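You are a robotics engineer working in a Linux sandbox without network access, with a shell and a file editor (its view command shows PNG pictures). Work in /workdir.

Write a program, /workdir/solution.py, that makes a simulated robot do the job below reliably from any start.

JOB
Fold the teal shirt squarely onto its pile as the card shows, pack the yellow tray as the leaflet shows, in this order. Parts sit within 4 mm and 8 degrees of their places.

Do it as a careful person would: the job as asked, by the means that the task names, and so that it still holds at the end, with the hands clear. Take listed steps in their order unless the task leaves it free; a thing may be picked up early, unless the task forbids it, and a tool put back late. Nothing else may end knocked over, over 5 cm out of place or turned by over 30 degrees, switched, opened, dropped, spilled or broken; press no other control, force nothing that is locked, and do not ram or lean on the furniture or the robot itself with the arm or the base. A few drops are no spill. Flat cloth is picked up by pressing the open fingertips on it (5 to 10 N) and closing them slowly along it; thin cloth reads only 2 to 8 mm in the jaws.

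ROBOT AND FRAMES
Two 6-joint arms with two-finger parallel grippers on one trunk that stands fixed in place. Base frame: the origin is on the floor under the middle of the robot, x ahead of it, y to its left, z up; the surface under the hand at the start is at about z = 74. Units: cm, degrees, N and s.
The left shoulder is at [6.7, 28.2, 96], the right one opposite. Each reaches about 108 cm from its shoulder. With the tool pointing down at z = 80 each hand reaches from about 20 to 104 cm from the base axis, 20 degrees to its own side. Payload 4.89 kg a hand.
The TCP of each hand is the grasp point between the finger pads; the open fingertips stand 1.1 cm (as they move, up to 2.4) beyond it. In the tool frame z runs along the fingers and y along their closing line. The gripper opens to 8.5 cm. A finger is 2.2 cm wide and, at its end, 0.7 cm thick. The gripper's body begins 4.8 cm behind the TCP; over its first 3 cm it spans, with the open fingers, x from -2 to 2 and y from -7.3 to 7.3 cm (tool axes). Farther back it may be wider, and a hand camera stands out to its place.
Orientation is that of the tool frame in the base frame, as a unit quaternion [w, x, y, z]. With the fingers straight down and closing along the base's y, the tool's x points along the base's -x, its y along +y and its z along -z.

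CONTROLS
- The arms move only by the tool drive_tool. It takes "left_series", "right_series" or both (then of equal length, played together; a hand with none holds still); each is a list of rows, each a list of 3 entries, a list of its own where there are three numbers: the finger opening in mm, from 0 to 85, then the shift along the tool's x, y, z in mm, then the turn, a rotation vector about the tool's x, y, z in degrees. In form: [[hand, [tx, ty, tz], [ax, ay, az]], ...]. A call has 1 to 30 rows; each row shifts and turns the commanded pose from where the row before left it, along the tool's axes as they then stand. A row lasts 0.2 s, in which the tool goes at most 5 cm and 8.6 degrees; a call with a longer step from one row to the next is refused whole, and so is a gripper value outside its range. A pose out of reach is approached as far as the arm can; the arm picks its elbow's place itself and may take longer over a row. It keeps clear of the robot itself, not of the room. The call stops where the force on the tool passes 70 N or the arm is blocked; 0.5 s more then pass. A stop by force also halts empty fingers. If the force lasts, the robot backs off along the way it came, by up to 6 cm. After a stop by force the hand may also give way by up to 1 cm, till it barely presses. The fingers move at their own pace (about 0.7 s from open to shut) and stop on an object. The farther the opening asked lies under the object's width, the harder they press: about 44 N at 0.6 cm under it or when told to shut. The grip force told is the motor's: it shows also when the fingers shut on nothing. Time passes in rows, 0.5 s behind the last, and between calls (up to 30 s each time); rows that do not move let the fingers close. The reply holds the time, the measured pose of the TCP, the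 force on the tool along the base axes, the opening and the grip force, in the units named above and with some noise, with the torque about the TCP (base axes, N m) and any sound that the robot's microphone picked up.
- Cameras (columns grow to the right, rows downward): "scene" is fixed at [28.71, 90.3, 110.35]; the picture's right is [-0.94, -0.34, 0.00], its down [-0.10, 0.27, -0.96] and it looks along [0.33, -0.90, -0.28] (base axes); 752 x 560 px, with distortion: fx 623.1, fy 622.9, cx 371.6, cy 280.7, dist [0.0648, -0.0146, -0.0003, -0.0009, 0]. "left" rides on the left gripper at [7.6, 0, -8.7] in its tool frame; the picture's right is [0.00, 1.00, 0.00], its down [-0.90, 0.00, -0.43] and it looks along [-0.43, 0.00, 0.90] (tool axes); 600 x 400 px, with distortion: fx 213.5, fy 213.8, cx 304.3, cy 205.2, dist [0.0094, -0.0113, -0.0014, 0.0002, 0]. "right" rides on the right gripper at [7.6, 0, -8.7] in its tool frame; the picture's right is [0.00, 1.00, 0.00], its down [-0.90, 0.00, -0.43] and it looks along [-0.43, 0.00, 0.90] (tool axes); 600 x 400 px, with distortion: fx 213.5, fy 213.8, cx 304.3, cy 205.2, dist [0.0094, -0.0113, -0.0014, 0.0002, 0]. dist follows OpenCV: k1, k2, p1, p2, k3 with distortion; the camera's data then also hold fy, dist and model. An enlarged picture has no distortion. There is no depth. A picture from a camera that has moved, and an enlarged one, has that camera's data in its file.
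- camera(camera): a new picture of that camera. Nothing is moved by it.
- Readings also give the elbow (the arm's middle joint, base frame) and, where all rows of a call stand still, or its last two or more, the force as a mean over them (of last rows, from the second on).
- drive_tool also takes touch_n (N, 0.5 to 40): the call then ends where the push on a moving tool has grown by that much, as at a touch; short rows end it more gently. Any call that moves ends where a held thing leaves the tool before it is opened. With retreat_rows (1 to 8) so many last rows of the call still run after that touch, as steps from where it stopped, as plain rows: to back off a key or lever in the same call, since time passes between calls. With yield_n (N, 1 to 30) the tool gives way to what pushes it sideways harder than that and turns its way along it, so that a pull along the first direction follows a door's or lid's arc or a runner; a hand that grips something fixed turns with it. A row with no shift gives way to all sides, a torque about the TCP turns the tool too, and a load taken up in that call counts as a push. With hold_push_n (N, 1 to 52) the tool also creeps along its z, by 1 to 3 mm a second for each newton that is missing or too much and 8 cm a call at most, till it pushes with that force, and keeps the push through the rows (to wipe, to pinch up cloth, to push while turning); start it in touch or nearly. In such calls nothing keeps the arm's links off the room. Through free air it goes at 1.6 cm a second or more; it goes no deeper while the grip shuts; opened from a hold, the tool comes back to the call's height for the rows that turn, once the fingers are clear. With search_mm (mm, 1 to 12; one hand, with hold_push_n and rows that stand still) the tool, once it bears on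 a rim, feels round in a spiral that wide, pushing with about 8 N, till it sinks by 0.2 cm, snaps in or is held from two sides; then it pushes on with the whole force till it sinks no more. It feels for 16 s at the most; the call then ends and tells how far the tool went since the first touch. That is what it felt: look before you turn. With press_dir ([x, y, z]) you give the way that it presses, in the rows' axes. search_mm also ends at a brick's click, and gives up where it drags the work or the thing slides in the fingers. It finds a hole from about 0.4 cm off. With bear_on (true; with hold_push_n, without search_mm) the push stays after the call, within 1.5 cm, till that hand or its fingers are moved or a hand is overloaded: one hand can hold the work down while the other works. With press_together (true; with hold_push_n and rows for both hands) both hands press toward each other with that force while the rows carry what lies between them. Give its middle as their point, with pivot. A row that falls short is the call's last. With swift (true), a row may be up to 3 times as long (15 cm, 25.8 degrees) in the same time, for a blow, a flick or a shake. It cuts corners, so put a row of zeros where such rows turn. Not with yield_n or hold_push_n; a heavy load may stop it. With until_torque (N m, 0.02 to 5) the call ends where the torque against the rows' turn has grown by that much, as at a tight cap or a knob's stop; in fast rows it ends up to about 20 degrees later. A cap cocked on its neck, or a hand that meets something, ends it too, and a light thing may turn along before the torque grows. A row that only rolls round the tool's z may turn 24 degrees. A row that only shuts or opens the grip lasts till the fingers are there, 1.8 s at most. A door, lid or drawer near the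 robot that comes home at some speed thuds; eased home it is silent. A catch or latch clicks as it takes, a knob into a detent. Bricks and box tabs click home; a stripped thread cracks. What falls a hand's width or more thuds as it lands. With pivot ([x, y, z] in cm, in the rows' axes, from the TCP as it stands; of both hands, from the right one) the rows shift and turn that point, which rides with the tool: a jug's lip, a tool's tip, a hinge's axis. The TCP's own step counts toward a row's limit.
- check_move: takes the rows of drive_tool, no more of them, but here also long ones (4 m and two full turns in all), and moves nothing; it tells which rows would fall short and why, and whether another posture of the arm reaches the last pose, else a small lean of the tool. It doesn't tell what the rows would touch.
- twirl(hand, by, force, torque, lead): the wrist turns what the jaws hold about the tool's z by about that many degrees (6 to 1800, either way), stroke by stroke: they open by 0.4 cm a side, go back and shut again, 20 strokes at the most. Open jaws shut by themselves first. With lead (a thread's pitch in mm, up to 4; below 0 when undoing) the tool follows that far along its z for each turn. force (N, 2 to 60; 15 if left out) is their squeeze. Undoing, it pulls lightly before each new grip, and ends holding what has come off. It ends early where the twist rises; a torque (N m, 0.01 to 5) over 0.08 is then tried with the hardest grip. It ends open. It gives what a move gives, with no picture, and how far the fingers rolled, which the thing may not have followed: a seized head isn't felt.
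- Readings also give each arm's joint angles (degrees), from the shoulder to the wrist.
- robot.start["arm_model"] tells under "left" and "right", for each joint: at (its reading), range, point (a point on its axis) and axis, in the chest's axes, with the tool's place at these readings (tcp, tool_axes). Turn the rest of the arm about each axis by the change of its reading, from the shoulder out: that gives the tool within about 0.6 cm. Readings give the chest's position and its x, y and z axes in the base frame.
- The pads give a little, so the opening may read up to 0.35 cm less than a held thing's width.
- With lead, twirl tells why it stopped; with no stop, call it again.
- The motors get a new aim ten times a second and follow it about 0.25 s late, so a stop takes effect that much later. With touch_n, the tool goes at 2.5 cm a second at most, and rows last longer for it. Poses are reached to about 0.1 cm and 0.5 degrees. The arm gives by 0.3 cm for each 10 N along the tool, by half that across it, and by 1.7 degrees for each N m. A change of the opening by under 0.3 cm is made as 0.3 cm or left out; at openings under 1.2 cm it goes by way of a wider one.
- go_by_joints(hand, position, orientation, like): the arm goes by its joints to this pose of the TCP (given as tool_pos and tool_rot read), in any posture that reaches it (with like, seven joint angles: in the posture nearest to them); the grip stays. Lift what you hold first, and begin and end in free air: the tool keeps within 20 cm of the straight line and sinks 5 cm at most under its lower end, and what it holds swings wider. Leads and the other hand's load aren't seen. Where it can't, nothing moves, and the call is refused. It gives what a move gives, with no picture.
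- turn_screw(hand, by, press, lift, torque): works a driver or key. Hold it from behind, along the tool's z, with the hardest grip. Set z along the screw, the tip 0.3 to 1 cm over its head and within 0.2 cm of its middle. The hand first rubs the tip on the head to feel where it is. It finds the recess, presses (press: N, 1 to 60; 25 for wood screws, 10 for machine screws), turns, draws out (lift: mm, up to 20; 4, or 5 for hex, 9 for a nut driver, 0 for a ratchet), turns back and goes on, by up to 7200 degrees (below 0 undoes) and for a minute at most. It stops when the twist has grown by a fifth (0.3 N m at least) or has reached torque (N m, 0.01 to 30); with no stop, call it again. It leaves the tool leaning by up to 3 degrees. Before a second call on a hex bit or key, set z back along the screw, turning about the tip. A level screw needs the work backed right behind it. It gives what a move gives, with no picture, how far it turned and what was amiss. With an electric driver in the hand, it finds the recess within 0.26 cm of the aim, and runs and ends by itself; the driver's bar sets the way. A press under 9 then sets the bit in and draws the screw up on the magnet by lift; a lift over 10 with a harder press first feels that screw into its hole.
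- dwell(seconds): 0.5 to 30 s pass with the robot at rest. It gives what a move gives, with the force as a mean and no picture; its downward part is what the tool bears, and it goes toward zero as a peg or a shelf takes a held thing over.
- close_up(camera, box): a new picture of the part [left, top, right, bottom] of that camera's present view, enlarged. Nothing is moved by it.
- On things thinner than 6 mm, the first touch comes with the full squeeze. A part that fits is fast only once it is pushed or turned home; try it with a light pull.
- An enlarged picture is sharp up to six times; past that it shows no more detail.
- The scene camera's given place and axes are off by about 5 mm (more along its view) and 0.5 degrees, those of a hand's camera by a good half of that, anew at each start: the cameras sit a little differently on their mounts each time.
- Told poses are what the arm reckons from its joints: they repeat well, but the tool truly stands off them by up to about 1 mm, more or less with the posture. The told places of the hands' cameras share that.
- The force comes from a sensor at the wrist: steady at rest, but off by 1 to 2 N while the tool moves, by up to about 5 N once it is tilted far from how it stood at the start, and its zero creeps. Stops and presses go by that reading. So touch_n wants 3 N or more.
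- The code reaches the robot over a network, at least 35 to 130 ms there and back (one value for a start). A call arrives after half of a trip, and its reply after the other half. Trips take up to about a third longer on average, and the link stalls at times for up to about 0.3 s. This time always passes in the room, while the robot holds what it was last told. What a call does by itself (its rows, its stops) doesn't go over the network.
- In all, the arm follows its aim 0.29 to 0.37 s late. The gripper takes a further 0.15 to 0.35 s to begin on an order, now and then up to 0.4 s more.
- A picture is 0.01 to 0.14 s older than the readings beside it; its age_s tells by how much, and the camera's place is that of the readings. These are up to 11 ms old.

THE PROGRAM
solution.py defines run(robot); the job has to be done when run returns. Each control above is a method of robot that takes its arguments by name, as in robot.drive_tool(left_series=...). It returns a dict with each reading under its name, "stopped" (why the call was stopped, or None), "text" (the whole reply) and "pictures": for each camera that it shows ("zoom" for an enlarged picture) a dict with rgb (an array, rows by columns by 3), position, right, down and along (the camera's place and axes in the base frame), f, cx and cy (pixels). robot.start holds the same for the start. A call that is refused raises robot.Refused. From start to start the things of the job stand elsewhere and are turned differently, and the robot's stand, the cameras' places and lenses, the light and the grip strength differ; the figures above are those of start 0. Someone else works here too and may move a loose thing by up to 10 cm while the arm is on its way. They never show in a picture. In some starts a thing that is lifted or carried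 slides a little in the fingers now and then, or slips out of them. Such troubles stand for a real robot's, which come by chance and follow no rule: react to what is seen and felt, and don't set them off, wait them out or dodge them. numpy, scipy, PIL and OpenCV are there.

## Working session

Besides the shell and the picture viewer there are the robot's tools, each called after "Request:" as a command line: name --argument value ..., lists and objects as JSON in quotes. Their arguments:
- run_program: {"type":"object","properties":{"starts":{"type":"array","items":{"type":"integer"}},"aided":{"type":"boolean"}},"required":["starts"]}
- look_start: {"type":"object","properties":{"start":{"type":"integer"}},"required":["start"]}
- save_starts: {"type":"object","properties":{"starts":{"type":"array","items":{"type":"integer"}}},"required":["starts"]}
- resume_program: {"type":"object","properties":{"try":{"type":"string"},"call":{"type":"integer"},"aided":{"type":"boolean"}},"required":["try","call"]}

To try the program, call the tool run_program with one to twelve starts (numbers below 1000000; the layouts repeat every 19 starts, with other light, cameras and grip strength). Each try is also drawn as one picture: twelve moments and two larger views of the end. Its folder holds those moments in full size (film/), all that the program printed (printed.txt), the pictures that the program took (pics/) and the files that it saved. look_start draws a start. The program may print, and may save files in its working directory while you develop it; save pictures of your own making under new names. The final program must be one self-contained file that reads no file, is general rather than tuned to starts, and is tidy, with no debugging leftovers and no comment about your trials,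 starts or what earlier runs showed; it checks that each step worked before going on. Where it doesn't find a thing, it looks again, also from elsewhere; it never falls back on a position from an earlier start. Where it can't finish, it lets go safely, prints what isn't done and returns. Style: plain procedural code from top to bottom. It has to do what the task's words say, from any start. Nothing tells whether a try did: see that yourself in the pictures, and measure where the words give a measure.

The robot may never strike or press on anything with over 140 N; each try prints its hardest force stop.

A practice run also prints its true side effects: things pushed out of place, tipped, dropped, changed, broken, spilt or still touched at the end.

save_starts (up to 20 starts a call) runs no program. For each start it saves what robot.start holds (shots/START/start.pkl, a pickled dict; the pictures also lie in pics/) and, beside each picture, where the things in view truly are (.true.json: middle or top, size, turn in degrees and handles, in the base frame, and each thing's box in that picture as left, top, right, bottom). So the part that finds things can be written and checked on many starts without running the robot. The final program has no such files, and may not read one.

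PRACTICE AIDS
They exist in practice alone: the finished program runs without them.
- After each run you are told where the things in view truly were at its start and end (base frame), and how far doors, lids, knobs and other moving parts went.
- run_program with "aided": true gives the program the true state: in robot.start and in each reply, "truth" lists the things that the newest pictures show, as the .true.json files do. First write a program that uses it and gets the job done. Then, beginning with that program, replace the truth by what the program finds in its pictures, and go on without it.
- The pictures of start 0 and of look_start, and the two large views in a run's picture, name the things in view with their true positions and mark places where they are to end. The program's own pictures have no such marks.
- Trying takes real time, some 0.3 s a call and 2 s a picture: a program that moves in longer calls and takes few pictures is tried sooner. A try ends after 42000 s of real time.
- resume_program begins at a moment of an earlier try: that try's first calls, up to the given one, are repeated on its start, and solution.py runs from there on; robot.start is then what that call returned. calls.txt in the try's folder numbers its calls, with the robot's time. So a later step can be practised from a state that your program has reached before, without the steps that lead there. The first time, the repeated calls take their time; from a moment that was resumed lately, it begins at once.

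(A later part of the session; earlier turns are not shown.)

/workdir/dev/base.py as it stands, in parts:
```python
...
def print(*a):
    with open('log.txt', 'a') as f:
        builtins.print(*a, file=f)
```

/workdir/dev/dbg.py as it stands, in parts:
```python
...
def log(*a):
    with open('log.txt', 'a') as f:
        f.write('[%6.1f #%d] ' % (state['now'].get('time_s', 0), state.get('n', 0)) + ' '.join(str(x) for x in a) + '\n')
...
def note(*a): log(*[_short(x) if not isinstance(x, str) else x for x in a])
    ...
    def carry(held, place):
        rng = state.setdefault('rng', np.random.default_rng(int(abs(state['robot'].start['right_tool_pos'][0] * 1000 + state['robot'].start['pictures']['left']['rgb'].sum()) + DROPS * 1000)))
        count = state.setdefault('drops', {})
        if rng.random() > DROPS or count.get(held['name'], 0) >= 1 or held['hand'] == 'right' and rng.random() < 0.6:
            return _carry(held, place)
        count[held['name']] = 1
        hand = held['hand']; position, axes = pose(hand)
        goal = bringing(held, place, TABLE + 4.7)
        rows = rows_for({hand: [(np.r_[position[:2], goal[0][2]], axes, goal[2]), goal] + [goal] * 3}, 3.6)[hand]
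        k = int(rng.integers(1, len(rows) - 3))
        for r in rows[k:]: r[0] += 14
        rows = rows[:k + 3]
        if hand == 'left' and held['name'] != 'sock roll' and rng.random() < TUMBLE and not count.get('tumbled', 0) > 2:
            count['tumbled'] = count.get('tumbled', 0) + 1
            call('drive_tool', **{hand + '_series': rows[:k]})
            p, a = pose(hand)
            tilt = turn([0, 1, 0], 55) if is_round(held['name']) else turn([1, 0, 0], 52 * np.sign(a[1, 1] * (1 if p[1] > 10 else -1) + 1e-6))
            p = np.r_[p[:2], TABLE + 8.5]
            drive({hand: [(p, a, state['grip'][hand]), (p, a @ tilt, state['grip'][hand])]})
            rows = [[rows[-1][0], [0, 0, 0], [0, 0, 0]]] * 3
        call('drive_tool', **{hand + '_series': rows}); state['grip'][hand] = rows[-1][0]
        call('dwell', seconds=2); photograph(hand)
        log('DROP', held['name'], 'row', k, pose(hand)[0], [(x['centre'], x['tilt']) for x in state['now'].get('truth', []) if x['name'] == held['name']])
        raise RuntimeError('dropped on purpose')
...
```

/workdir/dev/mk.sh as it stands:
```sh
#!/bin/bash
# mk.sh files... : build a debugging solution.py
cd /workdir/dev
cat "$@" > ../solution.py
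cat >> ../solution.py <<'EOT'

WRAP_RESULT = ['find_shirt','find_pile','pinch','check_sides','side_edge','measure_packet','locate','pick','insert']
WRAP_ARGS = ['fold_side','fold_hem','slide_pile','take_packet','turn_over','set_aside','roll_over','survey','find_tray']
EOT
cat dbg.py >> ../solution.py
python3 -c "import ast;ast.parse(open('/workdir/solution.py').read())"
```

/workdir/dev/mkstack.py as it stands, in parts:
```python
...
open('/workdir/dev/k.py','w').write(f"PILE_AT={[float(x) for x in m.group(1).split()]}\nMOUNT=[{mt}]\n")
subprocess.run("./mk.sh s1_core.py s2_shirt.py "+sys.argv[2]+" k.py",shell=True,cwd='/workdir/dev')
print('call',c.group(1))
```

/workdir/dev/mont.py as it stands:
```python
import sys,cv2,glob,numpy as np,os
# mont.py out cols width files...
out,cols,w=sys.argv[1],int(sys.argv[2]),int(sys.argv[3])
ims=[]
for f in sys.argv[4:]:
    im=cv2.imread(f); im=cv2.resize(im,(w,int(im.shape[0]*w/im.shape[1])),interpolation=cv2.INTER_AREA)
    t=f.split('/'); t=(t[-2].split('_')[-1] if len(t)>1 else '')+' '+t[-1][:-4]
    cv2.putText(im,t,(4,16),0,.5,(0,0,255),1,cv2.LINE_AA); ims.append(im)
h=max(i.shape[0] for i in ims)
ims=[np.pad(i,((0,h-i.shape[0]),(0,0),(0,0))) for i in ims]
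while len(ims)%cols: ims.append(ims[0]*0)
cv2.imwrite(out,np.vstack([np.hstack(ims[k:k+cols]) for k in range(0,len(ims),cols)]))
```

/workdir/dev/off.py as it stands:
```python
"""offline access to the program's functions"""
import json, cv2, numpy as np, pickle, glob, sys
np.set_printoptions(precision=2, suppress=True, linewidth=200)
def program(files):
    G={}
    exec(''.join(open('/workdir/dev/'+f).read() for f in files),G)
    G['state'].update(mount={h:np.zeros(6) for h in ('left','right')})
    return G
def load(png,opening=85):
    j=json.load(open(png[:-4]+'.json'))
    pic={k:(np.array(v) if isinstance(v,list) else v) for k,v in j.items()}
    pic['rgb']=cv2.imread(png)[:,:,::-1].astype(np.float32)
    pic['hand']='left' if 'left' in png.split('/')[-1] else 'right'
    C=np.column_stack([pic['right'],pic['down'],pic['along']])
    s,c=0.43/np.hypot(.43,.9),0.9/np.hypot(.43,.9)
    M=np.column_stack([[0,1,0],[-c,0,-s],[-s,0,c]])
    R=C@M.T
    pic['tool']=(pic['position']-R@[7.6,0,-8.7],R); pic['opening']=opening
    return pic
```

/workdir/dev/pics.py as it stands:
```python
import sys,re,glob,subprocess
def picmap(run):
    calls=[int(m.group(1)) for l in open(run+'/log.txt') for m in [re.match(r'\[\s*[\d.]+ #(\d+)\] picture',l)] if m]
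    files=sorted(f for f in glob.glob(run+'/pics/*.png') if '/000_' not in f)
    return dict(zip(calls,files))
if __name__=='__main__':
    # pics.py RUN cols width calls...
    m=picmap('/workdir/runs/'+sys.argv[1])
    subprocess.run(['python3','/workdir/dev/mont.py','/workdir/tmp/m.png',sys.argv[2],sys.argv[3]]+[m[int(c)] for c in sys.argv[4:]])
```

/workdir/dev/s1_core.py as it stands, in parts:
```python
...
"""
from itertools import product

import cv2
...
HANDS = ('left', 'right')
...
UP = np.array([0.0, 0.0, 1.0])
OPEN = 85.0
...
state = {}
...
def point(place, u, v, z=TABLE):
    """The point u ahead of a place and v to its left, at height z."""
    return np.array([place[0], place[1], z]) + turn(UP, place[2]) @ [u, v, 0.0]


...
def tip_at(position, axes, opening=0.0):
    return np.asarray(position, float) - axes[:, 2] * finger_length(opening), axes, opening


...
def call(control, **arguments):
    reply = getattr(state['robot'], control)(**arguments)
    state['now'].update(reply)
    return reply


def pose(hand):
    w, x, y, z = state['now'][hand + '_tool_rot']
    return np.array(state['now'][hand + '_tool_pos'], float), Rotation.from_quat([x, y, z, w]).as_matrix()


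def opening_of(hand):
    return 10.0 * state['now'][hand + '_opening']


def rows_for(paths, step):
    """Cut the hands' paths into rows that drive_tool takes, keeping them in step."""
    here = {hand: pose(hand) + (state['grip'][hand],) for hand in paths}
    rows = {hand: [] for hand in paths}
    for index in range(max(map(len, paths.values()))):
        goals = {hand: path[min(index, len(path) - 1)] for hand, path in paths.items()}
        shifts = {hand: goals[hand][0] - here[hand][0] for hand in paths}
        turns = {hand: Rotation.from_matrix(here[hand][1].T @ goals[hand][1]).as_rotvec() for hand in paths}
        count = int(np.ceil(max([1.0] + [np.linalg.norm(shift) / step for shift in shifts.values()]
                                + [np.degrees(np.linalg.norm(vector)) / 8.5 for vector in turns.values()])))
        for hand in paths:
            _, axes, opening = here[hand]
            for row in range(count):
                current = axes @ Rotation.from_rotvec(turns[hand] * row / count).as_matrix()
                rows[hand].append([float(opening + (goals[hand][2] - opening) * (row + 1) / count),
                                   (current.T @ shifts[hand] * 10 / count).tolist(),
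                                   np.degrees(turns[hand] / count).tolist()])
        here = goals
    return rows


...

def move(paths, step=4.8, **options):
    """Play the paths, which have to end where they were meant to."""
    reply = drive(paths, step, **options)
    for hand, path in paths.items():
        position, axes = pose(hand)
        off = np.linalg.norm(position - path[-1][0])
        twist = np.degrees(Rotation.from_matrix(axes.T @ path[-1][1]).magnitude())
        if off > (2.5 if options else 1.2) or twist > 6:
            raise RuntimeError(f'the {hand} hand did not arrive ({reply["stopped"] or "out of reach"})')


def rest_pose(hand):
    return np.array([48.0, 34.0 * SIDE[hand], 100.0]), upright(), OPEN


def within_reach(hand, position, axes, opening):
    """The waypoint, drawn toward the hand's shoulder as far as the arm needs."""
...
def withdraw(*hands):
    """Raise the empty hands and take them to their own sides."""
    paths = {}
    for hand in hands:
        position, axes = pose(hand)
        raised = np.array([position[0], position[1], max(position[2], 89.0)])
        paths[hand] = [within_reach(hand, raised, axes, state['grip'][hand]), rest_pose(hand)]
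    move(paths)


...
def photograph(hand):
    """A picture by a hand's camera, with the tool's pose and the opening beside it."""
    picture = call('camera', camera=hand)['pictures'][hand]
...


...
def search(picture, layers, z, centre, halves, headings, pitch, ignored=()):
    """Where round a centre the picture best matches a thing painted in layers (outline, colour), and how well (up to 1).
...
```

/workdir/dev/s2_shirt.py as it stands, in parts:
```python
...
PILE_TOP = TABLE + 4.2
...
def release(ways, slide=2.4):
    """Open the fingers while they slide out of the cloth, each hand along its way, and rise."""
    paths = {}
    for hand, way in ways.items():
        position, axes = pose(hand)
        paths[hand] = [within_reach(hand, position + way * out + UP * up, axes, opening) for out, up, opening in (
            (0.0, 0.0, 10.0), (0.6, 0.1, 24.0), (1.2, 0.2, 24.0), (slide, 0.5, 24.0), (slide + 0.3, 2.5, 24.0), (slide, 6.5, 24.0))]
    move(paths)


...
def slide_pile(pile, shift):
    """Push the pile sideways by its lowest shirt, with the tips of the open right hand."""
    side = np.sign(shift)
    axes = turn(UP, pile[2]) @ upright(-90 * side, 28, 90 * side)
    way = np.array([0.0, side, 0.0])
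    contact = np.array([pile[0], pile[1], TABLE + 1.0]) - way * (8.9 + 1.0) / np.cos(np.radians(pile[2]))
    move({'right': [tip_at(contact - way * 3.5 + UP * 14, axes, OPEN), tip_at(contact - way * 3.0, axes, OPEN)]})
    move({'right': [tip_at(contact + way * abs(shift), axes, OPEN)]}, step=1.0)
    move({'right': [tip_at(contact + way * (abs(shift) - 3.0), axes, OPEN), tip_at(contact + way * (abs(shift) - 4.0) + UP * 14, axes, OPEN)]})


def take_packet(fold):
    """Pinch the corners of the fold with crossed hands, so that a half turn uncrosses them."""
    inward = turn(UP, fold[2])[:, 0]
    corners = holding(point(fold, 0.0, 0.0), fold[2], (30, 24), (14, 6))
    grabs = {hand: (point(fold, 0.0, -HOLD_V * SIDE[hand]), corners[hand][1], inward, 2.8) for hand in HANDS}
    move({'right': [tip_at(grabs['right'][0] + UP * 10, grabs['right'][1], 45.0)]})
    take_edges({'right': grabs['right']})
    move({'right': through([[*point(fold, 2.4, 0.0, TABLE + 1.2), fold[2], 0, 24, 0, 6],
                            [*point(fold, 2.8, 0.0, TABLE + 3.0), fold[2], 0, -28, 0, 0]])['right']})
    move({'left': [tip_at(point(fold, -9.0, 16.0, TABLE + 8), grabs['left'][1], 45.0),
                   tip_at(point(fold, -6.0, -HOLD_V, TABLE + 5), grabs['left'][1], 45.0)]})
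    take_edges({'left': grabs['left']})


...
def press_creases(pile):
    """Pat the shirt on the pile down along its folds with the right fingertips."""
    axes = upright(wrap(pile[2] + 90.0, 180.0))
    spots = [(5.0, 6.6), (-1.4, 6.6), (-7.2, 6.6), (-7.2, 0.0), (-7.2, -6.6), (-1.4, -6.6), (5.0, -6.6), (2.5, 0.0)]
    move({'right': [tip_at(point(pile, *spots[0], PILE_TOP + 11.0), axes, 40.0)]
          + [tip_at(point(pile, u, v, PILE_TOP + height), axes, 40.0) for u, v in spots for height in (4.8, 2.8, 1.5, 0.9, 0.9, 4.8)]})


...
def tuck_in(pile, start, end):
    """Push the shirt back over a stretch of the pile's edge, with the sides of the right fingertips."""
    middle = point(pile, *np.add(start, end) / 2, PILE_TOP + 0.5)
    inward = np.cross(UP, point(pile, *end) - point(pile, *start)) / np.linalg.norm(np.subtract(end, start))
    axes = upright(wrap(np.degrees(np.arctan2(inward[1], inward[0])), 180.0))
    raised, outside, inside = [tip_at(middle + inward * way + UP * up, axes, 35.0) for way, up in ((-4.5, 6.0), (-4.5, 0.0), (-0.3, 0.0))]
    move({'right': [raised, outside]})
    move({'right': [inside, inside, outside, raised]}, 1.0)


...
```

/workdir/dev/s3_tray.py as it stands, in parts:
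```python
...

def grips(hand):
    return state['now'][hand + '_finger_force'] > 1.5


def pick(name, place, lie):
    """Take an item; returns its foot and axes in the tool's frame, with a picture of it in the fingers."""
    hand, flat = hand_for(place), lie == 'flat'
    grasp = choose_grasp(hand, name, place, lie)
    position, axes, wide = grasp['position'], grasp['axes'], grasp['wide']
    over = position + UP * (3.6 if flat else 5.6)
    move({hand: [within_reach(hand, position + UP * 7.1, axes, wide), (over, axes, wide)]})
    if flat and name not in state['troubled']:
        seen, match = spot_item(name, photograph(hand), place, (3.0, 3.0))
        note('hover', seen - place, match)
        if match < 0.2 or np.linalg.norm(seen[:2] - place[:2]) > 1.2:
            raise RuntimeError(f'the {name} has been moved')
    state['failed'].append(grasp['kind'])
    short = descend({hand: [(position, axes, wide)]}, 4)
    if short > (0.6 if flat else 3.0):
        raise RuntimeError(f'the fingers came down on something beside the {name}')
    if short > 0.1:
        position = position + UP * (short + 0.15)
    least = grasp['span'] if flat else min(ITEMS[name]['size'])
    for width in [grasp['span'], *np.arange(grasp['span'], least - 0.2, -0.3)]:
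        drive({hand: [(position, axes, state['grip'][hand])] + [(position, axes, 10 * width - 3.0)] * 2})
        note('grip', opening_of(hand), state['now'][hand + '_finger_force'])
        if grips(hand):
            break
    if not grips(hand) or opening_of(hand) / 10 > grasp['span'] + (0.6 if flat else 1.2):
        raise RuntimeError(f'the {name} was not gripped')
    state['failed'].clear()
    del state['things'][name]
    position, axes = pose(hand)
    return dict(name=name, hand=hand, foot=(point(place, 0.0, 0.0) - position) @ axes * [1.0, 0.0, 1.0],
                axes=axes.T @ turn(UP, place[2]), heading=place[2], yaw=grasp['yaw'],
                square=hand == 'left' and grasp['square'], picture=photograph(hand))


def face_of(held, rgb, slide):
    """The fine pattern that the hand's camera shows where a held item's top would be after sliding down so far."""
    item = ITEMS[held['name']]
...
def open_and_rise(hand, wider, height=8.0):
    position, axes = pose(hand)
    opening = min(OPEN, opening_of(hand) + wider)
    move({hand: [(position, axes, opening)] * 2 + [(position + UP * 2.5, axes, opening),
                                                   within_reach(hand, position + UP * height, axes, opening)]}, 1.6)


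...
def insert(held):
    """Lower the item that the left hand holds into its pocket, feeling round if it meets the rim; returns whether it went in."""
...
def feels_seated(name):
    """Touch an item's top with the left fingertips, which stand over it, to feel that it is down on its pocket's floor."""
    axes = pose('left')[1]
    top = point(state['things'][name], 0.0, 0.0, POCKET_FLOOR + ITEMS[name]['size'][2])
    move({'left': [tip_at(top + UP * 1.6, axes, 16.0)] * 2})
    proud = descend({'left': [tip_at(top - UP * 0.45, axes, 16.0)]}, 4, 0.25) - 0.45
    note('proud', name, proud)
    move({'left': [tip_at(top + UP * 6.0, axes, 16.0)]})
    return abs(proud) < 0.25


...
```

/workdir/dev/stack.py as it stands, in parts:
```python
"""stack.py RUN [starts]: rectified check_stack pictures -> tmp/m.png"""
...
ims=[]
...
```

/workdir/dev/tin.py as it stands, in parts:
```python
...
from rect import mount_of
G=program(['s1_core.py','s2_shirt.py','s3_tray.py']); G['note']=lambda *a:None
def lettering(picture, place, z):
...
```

```bash
cd /workdir/dev; cp s1_core.py s1_core_v3.py; python3 - <<'EOF'
s=open('s1_core.py').read()
a=s.index('def rows_for(paths, step):'); b=s.index('def move(paths')
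s=s[:a]+'''def grips(hand):
    return state['now'][hand + '_finger_force'] > 1.5


def subdivided(paths, step):
    """The paths from where the hands are, in step with each other and with a waypoint for each row."""
    fine = {hand: [pose(hand) + (state['grip'][hand],)] for hand in paths}
    for index in range(max(map(len, paths.values()))):
        legs = {}
        for hand, path in paths.items():
            start, goal = fine[hand][-1], path[min(index, len(path) - 1)]
            legs[hand] = (start, goal[0] - start[0], Rotation.from_matrix(start[1].T @ goal[1]).as_rotvec(), goal[2] - start[2])
        count = int(np.ceil(max(max(1.0, np.linalg.norm(shift) / step, np.degrees(np.linalg.norm(twist)) / 8.5)
                                for _, shift, twist, _ in legs.values())))
        for hand, ((position, axes, opening), shift, twist, wider) in legs.items():
            fine[hand] += [(position + shift * share, axes @ Rotation.from_rotvec(twist * share).as_matrix(), opening + wider * share)
                           for share in np.linspace(0, 1, count + 1)[1:]]
    return fine


def rows_along(path):
    return [[float(np.clip(opening, 0.0, OPEN)), (10 * (goal - position) @ axes).tolist(),
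             Rotation.from_matrix(axes.T @ goal_axes).as_rotvec(degrees=True).tolist()]
            for (position, axes, _), (goal, goal_axes, opening) in zip(path, path[1:])]


def drive(paths, step=4.8, **options):
    """Play the paths; returns the last reply, however it ended.

    The robot also stops when open fingers part from a thing that they have only touched; then the rest is played.
    """
    holding = any(grips(hand) and path[-1][2] < opening_of(hand) for hand, path in paths.items())
    paths = subdivided(paths, step)
    for first in range(0, max(map(len, paths.values())) - 1, 30):
        rows = {hand: rows_along(path[first:first + 31]) for hand, path in paths.items()}
        reply = call('drive_tool', **{hand + '_series': series for hand, series in rows.items()}, **options)
        state['grip'].update({hand: series[-1][0] for hand, series in rows.items()})
        parted = re.search(r'row (\\d+).*left the tool', reply['stopped'] or '')
        if parted and not holding:
            return drive({hand: path[first + int(parted.group(1)):] or path[-1:] for hand, path in paths.items()}, step, **options)
        if reply['stopped'] or 'out of reach' in reply['text']:
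            break
    return reply


'''+s[b:]
s=s.replace('from itertools import product\n','import re\nfrom itertools import product\n')
open('s1_core.py','w').write(s)
t=open('s3_tray.py').read()
t=t.replace('''def grips(hand):
    return state['now'][hand + '_finger_force'] > 1.5


''','')
open('s3_tray.py','w').write(t)
t=open('dbg.py').read()
t=t.replace("rows = rows_for({hand: [(np.r_[position[:2], goal[0][2]], axes, goal[2]), goal] + [goal] * 3}, 3.6)[hand]","rows = rows_along(subdivided({hand: [(np.r_[position[:2], goal[0][2]], axes, goal[2]), goal] + [goal] * 3}, 3.6)[hand])")
open('dbg.py','w').write(t)
EOF
python3 - <<'EOF'
import sys; sys.path.insert(0,'/workdir/dev')
from off import *
A=program(['s1_core_v3.py']); B=program(['s1_core.py'])
rng=np.random.default_rng(0); worst=0
for k in range(200):
    now={}
    for h in ('left','right'):
        now[h+'_tool_pos']=rng.uniform(30,90,3); q=rng.normal(size=4)*.2+[0,0,1,0]; now[h+'_tool_rot']=q/np.linalg.norm(q)
    g={'left':85.,'right':rng.uniform(0,85)}
    for G in (A,B): G['state'].update(now=now,grip=g)
    paths={h:[(rng.uniform(30,90,3),A['upright'](*rng.uniform(-60,60,3)),rng.choice([0,85.,33.3])) for _ in range(rng.integers(1,4))] for h in ('left','right')[:rng.integers(1,3)]}
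    a=A['rows_for'](paths,4.8); b={h:B['rows_along'](p) for h,p in B['subdivided'](paths,4.8).items()}
    for h in a:
        assert len(a[h])==len(b[h])
        worst=max(worst,max(np.abs(np.r_[x[0],x[1],x[2]]-np.r_[y[0],y[1],y[2]]).max() for x,y in zip(a[h],b[h])))
print(worst)
EOF
sed -n 95,125p /workdir/runs/029_start264/calls.txt | cut -c1-150; grep -n "" /workdir/runs/029_start257/log.txt | sed -n '/#144\]/,/#175\]/p' | cut -c1-170
```

```text
2.0650148258027912e-13
95 197.3 s drive_tool
96 201.1 s drive_tool
97 208.7 s drive_tool
98 213.0 s drive_tool
99 219.8 s drive_tool
100 223.9 s drive_tool
101 230.8 s drive_tool
102 237.5 s drive_tool
103 238.4 s drive_tool
104 241.2 s drive_tool
105 241.2 s camera
106 244.4 s drive_tool
107 248.5 s drive_tool
108 251.2 s drive_tool
109 251.4 s camera
110 255.1 s drive_tool
111 258.2 s drive_tool
112 259.4 s drive_tool
113 261.7 s drive_tool
114 265.1 s drive_tool
102:[ 333.2 #144] picture {'camera': 'right'}
103:[ 333.2 #144] inspect lace packet [ 97.82 -40.69 -60.  ] 0.76 [ 98.07 -40.74 -60.13] 1.00
104:[ 333.2 #144] < locate ([ 98.07 -40.74 -60.13], flat) open 85.1 82.8 cpu 0.1
105:[ 335.9 #146] picture {'camera': 'right'}
106:[ 335.9 #146] hover [-1.2  -3.   30.13] 0.25
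107:[ 335.9 #146] trouble the lace packet has been moved
108:[ 340.8 #149] picture {'camera': 'right'}
109:[ 342.4 #151] picture {'camera': 'right'}
110:[ 342.4 #151] inspect lace packet [ 96.07 -46.04 -60.  ] 0.77 [ 96.11 -46.11 -62.24] 1.00
111:[ 342.4 #151] < locate ([ 96.11 -46.11 -62.24], flat) open 85.1 85.1 cpu 0.7
112:[ 349.4 #154] grip 35.60 7.60
113:[ 349.4 #155] picture {'camera': 'right'}
114:[ 349.4 #155] < pick {name: lace packet, hand: right, foot: [-0.02  0.    3.54], heading: -62.24, yaw: -62.24, square: False, picture: {pic}} open 85.1 35.6 cpu 0.0
115:[ 349.4 #155] > set_aside ({name: lace packet, hand: right, foot: [-0.02  0.    3.54], heading: -62.24, yaw: -62.24, square: False, picture: {pic}}, [96.06  2.  ], Tr
116:[ 354.7 #157] picture {'camera': 'right'}
117:[ 354.7 #157] follow lace packet 0.00 1.00
118:[ 357.5 #159] NOTE stopped in row 1 (right hand): the held thing left the tool; the commanded pose is now the []
119:[ 360.2 #160] < set_aside None open 85.1 49.1 cpu 0.1
120:[ 366.5 #163] picture {'camera': 'left'}
121:[ 366.5 #163] inspect lace packet [ 82.32   1.21 -60.  ] 0.78 [ 82.27   1.15 -62.56] 1.00
122:[ 366.5 #163] < locate ([ 82.27   1.15 -62.56], flat) open 85.1 85.1 cpu 0.3
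123:[ 373.5 #166] grip 35.60 9.80
124:[ 373.5 #167] picture {'camera': 'left'}
125:[ 373.5 #167] < pick {name: lace packet, hand: left, foot: [-0.01 -0.    3.56], heading: -62.56, yaw: -62.56, square: True, picture: {pic}} open 35.6 85.1 cpu 0.0
126:[ 378.2 #169] picture {'camera': 'left'}
127:[ 378.2 #169] follow lace packet 0.00 0.98
128:[ 383.1 #172] short 0.11
129:[ 385.3 #173] < insert True open 42.8 85.1 cpu 0.0
130:[ 389.6 #175] NOTE stopped in row 9 (left hand): the force on the tool changed by as much as was asked; the c []
```

```bash
cd /workdir/dev; ./mk.sh s1_core.py s2_shirt.py s3_tray.py s4_run.py
```

```text
(no output)
```

Request:
run_program --starts '[264,248,251,253,260,262]'

```text
start 264: the program ran to its end; ended at 259 s after 110 calls; force stops 0; side effects: none; picture: runs/030_start264/film.png
truly, at the start (base frame, cm): teal sports shirt middle [79.7, -9.3, 74.2], its own corners (two of the hem, then the upper outer ends) [[57.0, -26.5, 74.2], [56.2, 6.8, 74.2], [90.5, 16.2, 74.3], [91.8, -34.3, 74.3]], the middle of its top edge [100.0, -8.8, 74.2], 100% lying open; sports tray middle [68.3, 40.0, 74.6], turned 147.0 degrees; sock roll middle [77.5, 14.1, 75.7], turned -70.0 degrees; wristband middle [88.2, 47.0, 75.6], turned -159.0 degrees; pin tin middle [87.0, 36.9, 75.3], turned -91.0 degrees; swim cap box middle [93.1, 23.7, 75.3], turned -61.0 degrees; lace packet middle [103.9, -57.3, 75.2], turned 37.0 degrees; whistle box middle [98.3, -43.3, 75.3], turned -121.0 degrees
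truly, at the end (base frame, cm): teal sports shirt middle [70.5, -51.7, 79.4], its own corners (two of the hem, then the upper outer ends) [[80.2, -46.2, 78.7], [78.0, -56.4, 78.5], [74.6, -47.5, 79.6], [75.3, -56.5, 80.1]], the middle of its top edge [82.3, -49.8, 78.3], 28% lying open; sports tray middle [68.3, 40.0, 74.6], turned 147.0 degrees; sock roll middle [77.5, 14.1, 75.7], turned -70.0 degrees; wristband middle [88.2, 47.0, 75.6], turned -159.0 degrees; pin tin middle [87.0, 36.9, 75.3], turned -91.0 degrees; swim cap box middle [93.1, 23.7, 75.3], turned -61.0 degrees; lace packet middle [103.9, -57.3, 75.2], turned 37.0 degrees; whistle box middle [98.3, -43.3, 75.3], turned -121.0 degrees; folded sports shirt middle [71.3, -51.7, 77.1], turned -84.0 degrees; folded sports shirt middle [71.2, -50.9, 75.0], turned -84.0 degrees
Stopped: the right hand did not arrive (stopped in row 3 (right hand): the held thing left the tool; the commanded pose is now the measured one). Not done: the shirt on its pile, the whistle box in the tray, the lace packet in the tray, the swim cap box in the tray, the pin tin in the tray, the wristband in the tray, the sock roll in the tray.

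start 248: the program ran to its end; ended at 520 s after 268 calls; force stops 0; side effects: none; picture: runs/030_start248/film.png
truly, at the start (base frame, cm): teal sports shirt middle [77.4, -10.0, 74.2], its own corners (two of the hem, then the upper outer ends) [[54.2, -26.7, 74.2], [54.3, 6.6, 74.2], [88.9, 15.2, 74.3], [88.9, -35.3, 74.3]], the middle of its top edge [97.7, -10.0, 74.2], 100% lying open; sports tray middle [60.8, 18.5, 74.6], turned 177.0 degrees; sock roll middle [78.6, 25.8, 75.7], turned 139.0 degrees; wristband middle [93.9, 32.2, 75.6], turned 142.0 degrees; pin tin middle [93.0, 18.5, 75.3], turned 49.0 degrees; swim cap box middle [72.1, 36.7, 75.3], turned -55.0 degrees; lace packet middle [86.5, -55.6, 75.2], turned -51.0 degrees; whistle box middle [89.7, -39.7, 75.3], turned 68.0 degrees
truly, at the end (base frame, cm): teal sports shirt middle [64.8, -50.6, 79.4], its own corners (two of the hem, then the upper outer ends) [[74.8, -48.0, 78.7], [70.7, -57.7, 79.3], [69.5, -47.3, 79.7], [68.2, -56.1, 79.9]], the middle of its top edge [76.7, -52.0, 78.3], 27% lying open; sports tray middle [60.8, 18.5, 74.6], turned 177.0 degrees; sock roll middle [64.2, 24.7, 76.1], turned 177.0 degrees; wristband middle [55.9, 25.1, 76.0], turned 142.0 degrees; pin tin middle [65.9, 18.3, 75.7], turned 177.0 degrees; swim cap box middle [57.4, 18.7, 75.7], turned -3.0 degrees; lace packet middle [64.3, 12.3, 75.6], turned -2.0 degrees; whistle box middle [55.9, 12.6, 75.7], turned -2.0 degrees; folded sports shirt middle [66.5, -50.9, 77.1], turned -95.0 degrees; folded sports shirt middle [66.2, -51.2, 75.0], turned -95.0 degrees

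start 251: the program ran to its end; ended at 260 s after 114 calls; force stops 0; side effects: none; picture: runs/030_start251/film.png
truly, at the start (base frame, cm): teal sports shirt middle [77.4, -15.0, 74.2], its own corners (two of the hem, then the upper outer ends) [[54.2, -31.7, 74.2], [54.3, 1.6, 74.2], [88.9, 10.2, 74.3], [88.9, -40.3, 74.3]], the middle of its top edge [97.7, -15.0, 74.2], 100% lying open; sports tray middle [66.7, 33.1, 74.6], turned 151.0 degrees; sock roll middle [78.5, 14.3, 75.7], turned -150.0 degrees; wristband middle [85.3, 36.4, 75.6], turned 157.0 degrees; pin tin middle [61.5, 11.7, 75.3], turned -104.0 degrees; swim cap box middle [88.3, 23.1, 75.3], turned 15.0 degrees; lace packet middle [92.2, -67.6, 75.2], turned 42.0 degrees; whistle box middle [87.9, -46.1, 75.3], turned -138.0 degrees
truly, at the end (base frame, cm): teal sports shirt middle [64.3, -54.0, 79.5], its own corners (two of the hem, then the upper outer ends) [[73.4, -50.0, 79.0], [71.0, -59.3, 78.8], [69.4, -50.9, 79.5], [68.2, -58.2, 79.8]], the middle of its top edge [76.4, -52.4, 78.3], 28% lying open; sports tray middle [66.7, 33.1, 74.6], turned 151.0 degrees; sock roll middle [78.5, 14.3, 75.7], turned -150.0 degrees; wristband middle [85.3, 36.4, 75.6], turned 157.0 degrees; pin tin middle [61.5, 11.7, 75.3], turned -104.0 degrees; swim cap box middle [88.3, 23.1, 75.3], turned 15.0 degrees; lace packet middle [92.2, -67.6, 75.2], turned 42.0 degrees; whistle box middle [87.9, -46.1, 75.3], turned -138.0 degrees; folded sports shirt middle [66.2, -54.3, 77.1], turned -86.0 degrees; folded sports shirt middle [66.1, -53.9, 75.0], turned -87.0 degrees
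Stopped: the right hand did not arrive (stopped in row 3 (right hand): the held thing left the tool; the commanded pose is now the measured one). Not done: the shirt on its pile, the whistle box in the tray, the lace packet in the tray, the swim cap box in the tray, the pin tin in the tray, the wristband in the tray, the sock roll in the tray.

start 253: the program ran to its end; ended at 521 s after 293 calls; force stops 0; side effects: none; picture: runs/030_start253/film.png
truly, at the start (base frame, cm): teal sports shirt middle [77.4, 5.0, 74.2], its own corners (two of the hem, then the upper outer ends) [[54.2, -11.7, 74.2], [54.3, 21.6, 74.2], [88.9, 30.2, 74.3], [88.9, -20.3, 74.3]], the middle of its top edge [97.7, 5.0, 74.2], 100% lying open; sports tray middle [65.2, 51.7, 74.6], turned 103.0 degrees; sock roll middle [87.5, 37.8, 75.7], turned -2.0 degrees; wristband middle [82.1, 53.6, 75.6], turned 107.0 degrees; pin tin middle [58.2, 24.8, 75.3], turned -48.0 degrees; swim cap box middle [92.1, 52.4, 75.3], turned -91.0 degrees; lace packet middle [92.9, -23.8, 75.2], turned -160.0 degrees; whistle box middle [87.4, -35.5, 75.3], turned 149.0 degrees; folded sports shirt middle [69.1, -32.1, 77.1], turned -94.0 degrees; folded sports shirt middle [68.9, -32.2, 75.0], turned -96.0 degrees
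truly, at the end (base frame, cm): teal sports shirt middle [67.5, -31.7, 79.3], its own corners (two of the hem, then the upper outer ends) [[76.7, -28.3, 78.5], [73.9, -38.2, 79.5], [73.0, -27.3, 79.8], [70.8, -37.5, 79.6]], the middle of its top edge [79.5, -32.0, 78.3], 28% lying open; sports tray middle [65.6, 51.8, 74.6], turned 103.0 degrees; sock roll middle [72.4, 50.3, 76.1], turned -77.0 degrees; wristband middle [70.4, 58.3, 76.0], turned 107.0 degrees; pin tin middle [66.8, 46.9, 75.7], turned -76.0 degrees; swim cap box middle [64.8, 55.1, 75.7], turned 104.0 degrees; lace packet middle [60.6, 46.7, 75.6], turned 103.0 degrees; whistle box middle [58.6, 55.0, 75.7], turned 103.0 degrees; folded sports shirt middle [69.1, -32.1, 77.1], turned -94.0 degrees; folded sports shirt middle [68.9, -32.2, 75.0], turned -96.0 degrees

start 260: the program ran to its end; ended at 455 s after 250 calls; force stops 0; side effects: none; picture: runs/030_start260/film.png
truly, at the start (base frame, cm): teal sports shirt middle [62.4, 0.0, 74.2], its own corners (two of the hem, then the upper outer ends) [[39.2, -16.7, 74.2], [39.3, 16.6, 74.2], [73.9, 25.2, 74.3], [73.9, -25.3, 74.3]], the middle of its top edge [82.7, 0.0, 74.2], 100% lying open; sports tray middle [47.8, 47.7, 74.6], turned 58.0 degrees; sock roll middle [62.4, 29.2, 75.7], turned -65.0 degrees; wristband middle [73.1, 55.7, 75.6], turned -174.0 degrees; pin tin middle [67.0, 41.6, 75.3], turned 131.0 degrees; swim cap box middle [76.7, 36.3, 75.3], turned 7.0 degrees; lace packet middle [72.6, -31.4, 75.2], turned 68.0 degrees; whistle box middle [82.9, -41.5, 75.3], turned 20.0 degrees; folding card middle [95.4, -14.0, 87.3], turned -90.0 degrees; folded sports shirt middle [53.8, -36.3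, 77.1], turned -68.0 degrees; folded sports shirt middle [53.6, -36.1, 75.0], turned -70.0 degrees
truly, at the end (base frame, cm): teal sports shirt middle [52.4, -36.9, 79.5], its own corners (two of the hem, then the upper outer ends) [[59.8, -29.4, 78.6], [61.1, -39.9, 79.1], [54.7, -31.0, 79.8], [59.3, -39.8, 79.7]], the middle of its top edge [63.2, -31.7, 78.3], 28% lying open; sports tray middle [47.8, 47.7, 74.6], turned 58.0 degrees; sock roll middle [51.4, 41.7, 76.1], turned 58.0 degrees; wristband middle [55.9, 48.8, 76.0], turned -174.0 degrees; pin tin middle [45.1, 43.2, 75.7], turned 59.0 degrees; swim cap box middle [49.6, 50.6, 75.7], turned 58.0 degrees; lace packet middle [40.6, 47.7, 75.6], turned 58.0 degrees; whistle box middle [45.1, 54.8, 75.7], turned 59.0 degrees; folded sports shirt middle [53.8, -36.3, 77.1], turned -68.0 degrees; folded sports shirt middle [53.6, -36.1, 75.0], turned -70.0 degrees

start 262: the program ran to its end; ended at 467 s after 255 calls; force stops 0; side effects: none; picture: runs/030_start262/film.png
truly, at the start (base frame, cm): teal sports shirt middle [67.4, -10.0, 74.2], its own corners (two of the hem, then the upper outer ends) [[44.2, -26.7, 74.2], [44.3, 6.6, 74.2], [78.9, 15.2, 74.3], [78.9, -35.3, 74.3]], the middle of its top edge [87.7, -10.0, 74.2], 100% lying open; sports tray middle [57.8, 32.1, 74.6], turned -100.0 degrees; sock roll middle [66.5, 15.3, 75.7], turned 90.0 degrees; wristband middle [72.9, 30.9, 75.6], turned -180.0 degrees; pin tin middle [76.5, 44.2, 75.3], turned 89.0 degrees; swim cap box middle [82.9, 31.6, 75.3], turned -63.0 degrees; lace packet middle [84.7, -45.3, 75.2], turned 147.0 degrees; whistle box middle [83.6, -56.8, 75.3], turned 22.0 degrees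; tray leaflet middle [99.7, 20.5, 87.3], turned -87.0 degrees; folded sports shirt middle [59.5, -53.7, 77.1], turned -94.0 degrees; folded sports shirt middle [59.3, -53.8, 75.0], turned -97.0 degrees
truly, at the end (base frame, cm): teal sports shirt middle [58.1, -53.5, 79.4], its own corners (two of the hem, then the upper outer ends) [[66.3, -50.9, 78.3], [64.5, -58.3, 79.6], [63.2, -49.4, 79.8], [62.0, -59.3, 79.6]], the middle of its top edge [69.9, -54.0, 78.3], 27% lying open; sports tray middle [57.8, 32.1, 74.6], turned -100.0 degrees; sock roll middle [52.2, 36.2, 76.1], turned 80.0 degrees; wristband middle [50.7, 28.1, 76.0], turned -180.0 degrees; pin tin middle [58.7, 37.3, 75.7], turned 80.0 degrees; swim cap box middle [57.2, 28.8, 75.7], turned 80.0 degrees; lace packet middle [64.4, 34.8, 75.6], turned -100.0 degrees; whistle box middle [63.0, 26.5, 75.7], turned 80.0 degrees; folded sports shirt middle [59.1, -53.7, 77.1], turned -95.0 degrees; folded sports shirt middle [58.9, -54.0, 75.0], turned -96.0 degrees
```

```bash
cd /workdir; python3 dev/lg.py 030 | cut -c1-130; python3 dev/stack.py 030
```

```text
== 030_start248
#117] stack [ 0.27  0.06 -0.73 -0.22  0.22 -0.72  0.77]
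#121] stack [ 0.3   0.06 -0.75 -0.19  0.24 -0.71 -0.08]
#126] back [-0.5   0.   -1.68] 0.80
== 030_start251
#105] stack [ 0.46  0.84 -0.57  0.18  0.17 -0.42  0.  ]
#109] stack [ 0.41  0.32 -0.65  0.2   0.2  -0.4   0.05]
#112] NOTE stopped in row 3 (right hand): the held thing left the tool; the commanded pose is now the []
== 030_start253
#112] stack [ 0.45  0.22 -0.38  0.3   0.4  -0.8   0.43]
#169] NOTE stopped in row 16 (left hand): the held thing left the tool; the commanded pose is now the []
#169] trouble the lace packet slipped out of the fingers
#174] < locate ([ 61.56  44.32 -72.1 ], askew) open 85.2
#211] follow swim cap box 0.25 0.91
== 030_start260
#108] stack [ 0.48 -0.33 -0.58  0.11  0.05 -0.2  -0.17]
== 030_start262
#103] stack [ 0.8  -0.08 -0.67 -0.38 -0.15 -0.75 -0.07]
#108] back [ 0.    0.   -1.25] 0.79
#148] hover [-3.   0.3  3.1] 0.32
#148] trouble the lace packet has been moved
== 030_start264
#105] stack [ 1.25  0.3  -0.32 -0.19 -0.27 -0.44  0.19]
#108] NOTE stopped in row 3 (right hand): the held thing left the tool; the commanded pose is now the []
```

View /workdir/tmp/m.png

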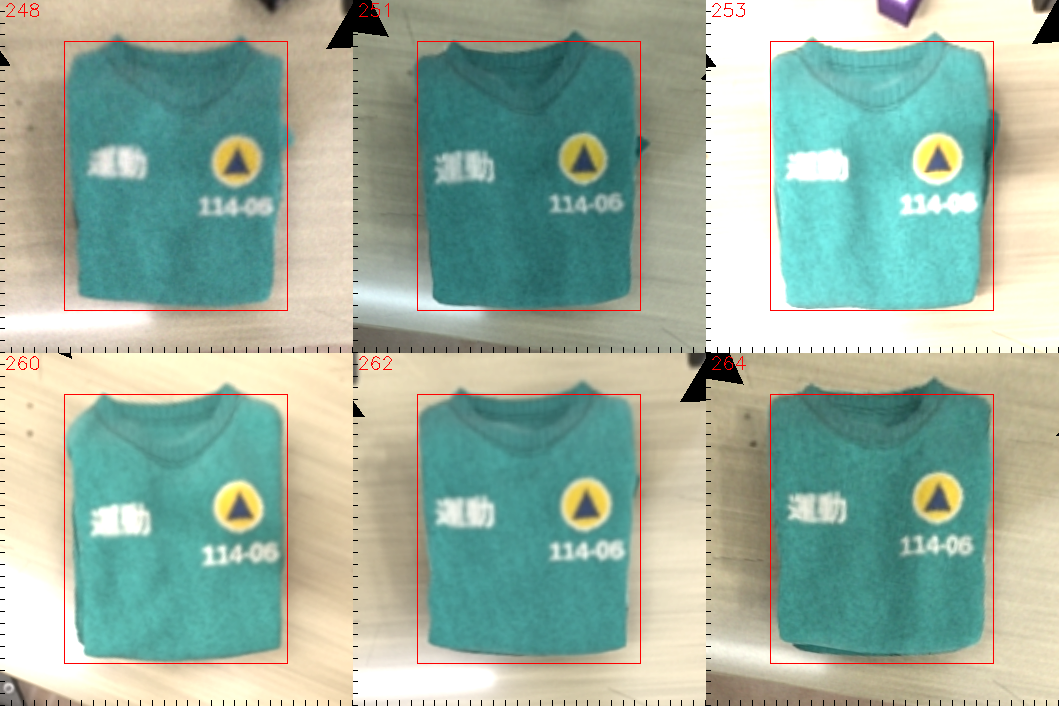

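```bash
cd /workdir; tail -8 runs/030_start264/log.txt | cut -c1-200; cat > dev/t_back.py <<'EOF'


def run(robot):
    state.update(robot=robot, now=dict(robot.start), grip={hand: OPEN for hand in HANDS},
                 mount={hand: np.zeros(6) for hand in HANDS}, things={}, packed=[])
    note('now', {k: v for k, v in robot.start.items() if k.startswith('right') and 'joint' not in k})
    photograph('right')
    position, axes = pose('right')
    way = np.array([0, -1.0, 0])
    reply = drive({'right': [(position - 3 * way, axes, OPEN), (position - 4 * way + UP * 14, axes, OPEN)]})
    log(reply['text'][:900])
    photograph('right')
EOF
cd dev; sed -i 's/path\[-1\]\[2\] < opening_of(hand) for/path[-1][2] < opening_of(hand) - 1.0 for/' s1_core.py; ./mk.sh s1_core.py s2_shirt.py t_back.py
```

```text
[ 207.9 #96] < take_packet None open 7.5 7.2 cpu 0.2
[ 207.9 #96] > turn_over ([57.28 -9.56  0.28], [ 70.38 -43.48   9.11])
[ 226.8 #100] < turn_over None open 85.3 23.5 cpu 0.1
[ 244.1 #105] picture {'camera': 'right'}
[ 244.1 #105] stack [ 1.25  0.3  -0.32 -0.19 -0.27 -0.44  0.19]
[ 244.1 #105] > slide_pile ([ 70.38 -43.48   9.11], -8.78)
[ 252.4 #108] NOTE stopped in row 3 (right hand): the held thing left the tool; the commanded pose is now the []
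[ 259.1 #110] mount {'left': array([-0.06,  0.12, -0.35, -0.26,  0.01, -0.36]), 'right': array([-0.07, -0.06, -0.29,  0.13,  0.01, -0.04])}
```

Request:
resume_program --try "030_start264" --call 107

```text
start 264: the program ran to its end; ended at 253 s after 3 calls; force stops 0; side effects: none; picture: runs/031_start264/film.png
truly, at the start (base frame, cm): teal sports shirt middle [79.7, -9.3, 74.2], its own corners (two of the hem, then the upper outer ends) [[57.0, -26.5, 74.2], [56.2, 6.8, 74.2], [90.5, 16.2, 74.3], [91.8, -34.3, 74.3]], the middle of its top edge [100.0, -8.8, 74.2], 100% lying open; sports tray middle [68.3, 40.0, 74.6], turned 147.0 degrees; sock roll middle [77.5, 14.1, 75.7], turned -70.0 degrees; wristband middle [88.2, 47.0, 75.6], turned -159.0 degrees; pin tin middle [87.0, 36.9, 75.3], turned -91.0 degrees; swim cap box middle [93.1, 23.7, 75.3], turned -61.0 degrees; lace packet middle [103.9, -57.3, 75.2], turned 37.0 degrees; whistle box middle [98.3, -43.3, 75.3], turned -121.0 degrees
truly, at the end (base frame, cm): teal sports shirt middle [70.5, -51.7, 79.4], its own corners (two of the hem, then the upper outer ends) [[80.2, -46.2, 78.7], [78.0, -56.4, 78.5], [74.6, -47.5, 79.6], [75.3, -56.5, 80.1]], the middle of its top edge [82.3, -49.8, 78.3], 28% lying open; sports tray middle [68.3, 40.0, 74.6], turned 147.0 degrees; sock roll middle [77.5, 14.1, 75.7], turned -70.0 degrees; wristband middle [88.2, 47.0, 75.6], turned -159.0 degrees; pin tin middle [87.0, 36.9, 75.3], turned -91.0 degrees; swim cap box middle [93.1, 23.7, 75.3], turned -61.0 degrees; lace packet middle [103.9, -57.3, 75.2], turned 37.0 degrees; whistle box middle [98.3, -43.3, 75.3], turned -121.0 degrees; folded sports shirt middle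 [71.3, -51.7, 77.1], turned -84.0 degrees; folded sports shirt middle [71.2, -50.9, 75.0], turned -84.0 degrees
```

```bash
cd /workdir; cat runs/031_start264/log.txt | cut -c1-330; python3 dev/mont.py tmp/m.png 2 600 $(ls runs/031_start264/pics/*right.png | tail -2)
```

```text
[ 251.2 #0] now {right_tool_pos: (70.38, -41.48, 76.42), right_tool_rot: (0.15, 0.74, -0.63, 0.18), right_force: (-1.10, 7.60, 12.30), right_wrist_torque: (-0.11, -0.23, 0.16), right_opening: 8.67, right_finger_force: 2.80, right_elbow: (34.32, -42.10, 127.80)}
[ 251.2 #1] picture {'camera': 'right'}
[ 252.5 #2] NOTE stopped in row 3 (right hand): the held thing left the tool; the commanded pose is now the []
[ 252.5 #2] time_s: 252.5
left_tool_pos: [48.15, 33.99, 100.1]
left_tool_rot: [0.002, 0.001, 1.0, 0.0]
left_force: [0.1, 0.0, -0.2]
left_wrist_torque: [0.0, 0.0, 0.01]
left_opening: 8.53
left_finger_force: 0.1
left_joint angles: [-7.5, -8.2, 0.0, 118.8, 110.9, 90.0, -7.5]
left_elbow: [0.1, 40.5, 138.1]
right_tool_pos: [70.4, -38.22, 83.13]
right_tool_rot: [0.156, 0.74, -0.629, 0.183]
right_force: [-1.3, -0.2, -0.1]
right_wrist_torque: [0.01, -0.17, 0.06]
right_opening: 8.53
right_finger_force: 0.0
right_joint angles: [1.4, 35.2, 0.0, 98.2, 137.3, 117.5, -98.8]
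right_elbow: [30.5, -40.7, 130.69]
right joints allow a turn about the tool's z of: [270.0, -70.0]
chest position: [-0.01, 0.01, 96.0]
chest axes: [[1.0, 0.0001, -0.0001], [-0.0001, 1.0, 0.0001], [0.0001, -0.0001, 1.0]]
stopped in row 3 (right hand): the held thing left the tool; the commanded pose is now the measured one
[ 252.5 #3] picture {'camera': 'right'}
[ 252.5 #3] mount {'left': array([0., 0., 0., 0., 0., 0.]), 'right': array([0., 0., 0., 0., 0., 0.])}
```

View /workdir/tmp/m.png

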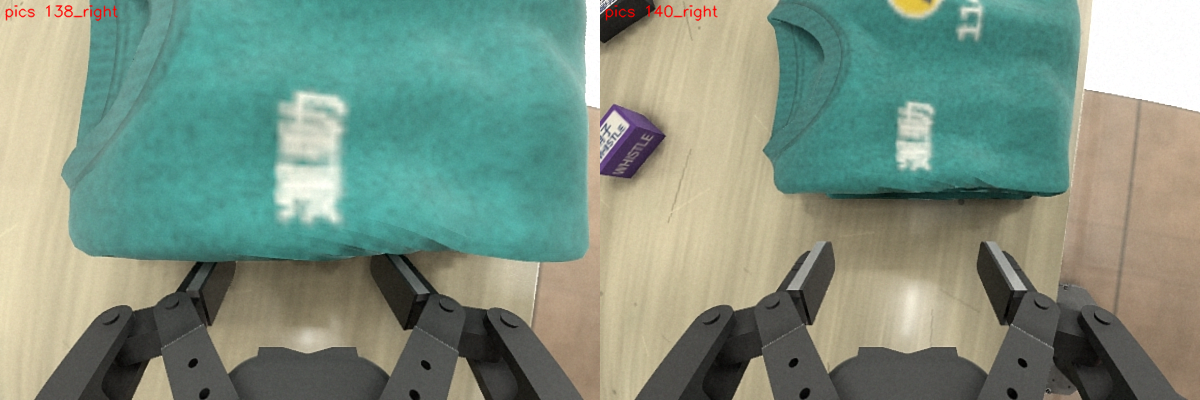

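```bash
cd /workdir/dev; python3 - <<'EOF'
s=open('s1_core.py').read()
s=s.replace('''def drive(paths, step=4.8, **options):
    """Play the paths; returns the last reply, however it ended.

    The robot also stops when open fingers part from a thing that they have only touched; then the rest is played.
    """
    holding = any(grips(hand) and path[-1][2] < opening_of(hand) - 1.0 for hand, path in paths.items())
''','''def drive(paths, step=4.8, empty=False, **options):
    """Play the paths; returns the last reply, however it ended.

    The robot takes a thing that the fingers only press on for held, and stops when they part; an empty hand goes on.
    """
''')
s=s.replace('''        if parted and not holding:
            return drive({hand: path[first + int(parted.group(1)):] or path[-1:] for hand, path in paths.items()}, step, **options)
''','''        if parted and empty:
            rest = {hand: path[first + int(parted.group(1)):] or path[-1:] for hand, path in paths.items()}
            return drive(rest, step, empty, **options)
''')
s=s.replace('''def move(paths, step=4.8, **options):
    """Play the paths, which have to end where they were meant to."""
    reply = drive(paths, step, **options)''','''def move(paths, step=4.8, empty=False, **options):
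    """Play the paths, which have to end where they were meant to."""
    reply = drive(paths, step, empty, **options)''')
s=s.replace("rest_pose(hand)]\n    move(paths)","rest_pose(hand)]\n    move(paths, empty=True)")
open('s1_core.py','w').write(s)

s=open('s2_shirt.py').read()
old=s[s.index("    move({'right': [tip_at(contact - way * 3.5"):s.index("def take_packet")]
new='''    raised, before, after, back, clear = [tip_at(contact + way * along + UP * up, axes, OPEN) for along, up in (
        (-3.5, 14.0), (-3.0, 0.0), (abs(shift), 0.0), (abs(shift) - 3.0, 0.0), (abs(shift) - 4.0, 14.0))]
    move({'right': [raised, before]})
    move({'right': [after]}, 1.0, empty=True)
    move({'right': [back, clear]}, empty=True)


'''
s=s.replace(old,new)
s=s.replace('''    move({'right': [tip_at(point(pile, *spots[0], PILE_TOP + 11.0), axes, 40.0)]
          + [tip_at(point(pile, u, v, PILE_TOP + height), axes, 40.0) for u, v in spots for height in (4.8, 2.8, 1.5, 0.9, 0.9, 4.8)]})
''','''    pats = [tip_at(point(pile, u, v, PILE_TOP + height), axes, 40.0) for u, v in spots for height in (4.8, 2.8, 1.5, 0.9, 0.9, 4.8)]
    move({'right': [tip_at(point(pile, *spots[0], PILE_TOP + 11.0), axes, 40.0)] + pats}, empty=True)
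''')
s=s.replace("move({'right': [inside, inside, outside, raised]}, 1.0)","move({'right': [inside, inside, outside, raised]}, 1.0, empty=True)")
s=s.replace("(slide + 0.3, 2.5, 24.0), (slide, 6.5, 24.0))]\n    move(paths)","(slide + 0.3, 2.5, 24.0), (slide, 6.5, 24.0))]\n    move(paths, empty=True)")
open('s2_shirt.py','w').write(s)

s=open('s3_tray.py').read()
s=s.replace("within_reach(hand, position + UP * height, axes, opening)]}, 1.6)","within_reach(hand, position + UP * height, axes, opening)]}, 1.6, empty=True)")
s=s.replace("move({'left': [tip_at(top + UP * 6.0, axes, 16.0)]})","move({'left': [tip_at(top + UP * 6.0, axes, 16.0)]}, empty=True)")
open('s3_tray.py','w').write(s)
EOF
grep -n "empty" s1_core.py s2_shirt.py s3_tray.py | cut -c1-150
cat > t_back.py <<'EOF'


def run(robot):
    state.update(robot=robot, now=dict(robot.start), grip={hand: OPEN for hand in HANDS},
                 mount={hand: np.zeros(6) for hand in HANDS}, things={}, packed=[])
    position, axes = pose('right')
    way = np.array([0, -1.0, 0])
    move({'right': [(position - 3 * way, axes, OPEN), (position - 4 * way + UP * 14, axes, OPEN)]}, empty=True)
    log(pose('right')[0] - position)
EOF
./mk.sh s1_core.py s2_shirt.py t_back.py
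```

```text
s1_core.py:109:def drive(paths, step=4.8, empty=False, **options):
s1_core.py:112:    The robot takes a thing that the fingers only press on for held, and stops when they part; an empty hand goes on.
s1_core.py:120:        if parted and empty:
s1_core.py:122:            return drive(rest, step, empty, **options)
s1_core.py:128:def move(paths, step=4.8, empty=False, **options):
s1_core.py:130:    reply = drive(paths, step, empty, **options)
s1_core.py:153:    """Raise the empty hands and take them to their own sides."""
s1_core.py:159:    move(paths, empty=True)
s2_shirt.py:88:    move(paths, empty=True)
s2_shirt.py:92:    """Pinch the edges, deeper if the fingers come up empty."""
s2_shirt.py:275:    move({'right': [after]}, 1.0, empty=True)
s2_shirt.py:276:    move({'right': [back, clear]}, empty=True)
s2_shirt.py:316:    move({'right': [tip_at(point(pile, *spots[0], PILE_TOP + 11.0), axes, 40.0)] + pats}, empty=True)
s2_shirt.py:339:    move({'right': [inside, inside, outside, raised]}, 1.0, empty=True)
s3_tray.py:62:    """How much darker it is just inside the empty pockets than just outside, if the tray lies this way round."""
s3_tray.py:322:                                                   within_reach(hand, position + UP * height, axes, opening)]}, 1.6, empty=True)
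s3_tray.py:404:    move({'left': [tip_at(top + UP * 6.0, axes, 16.0)]}, empty=True)
```

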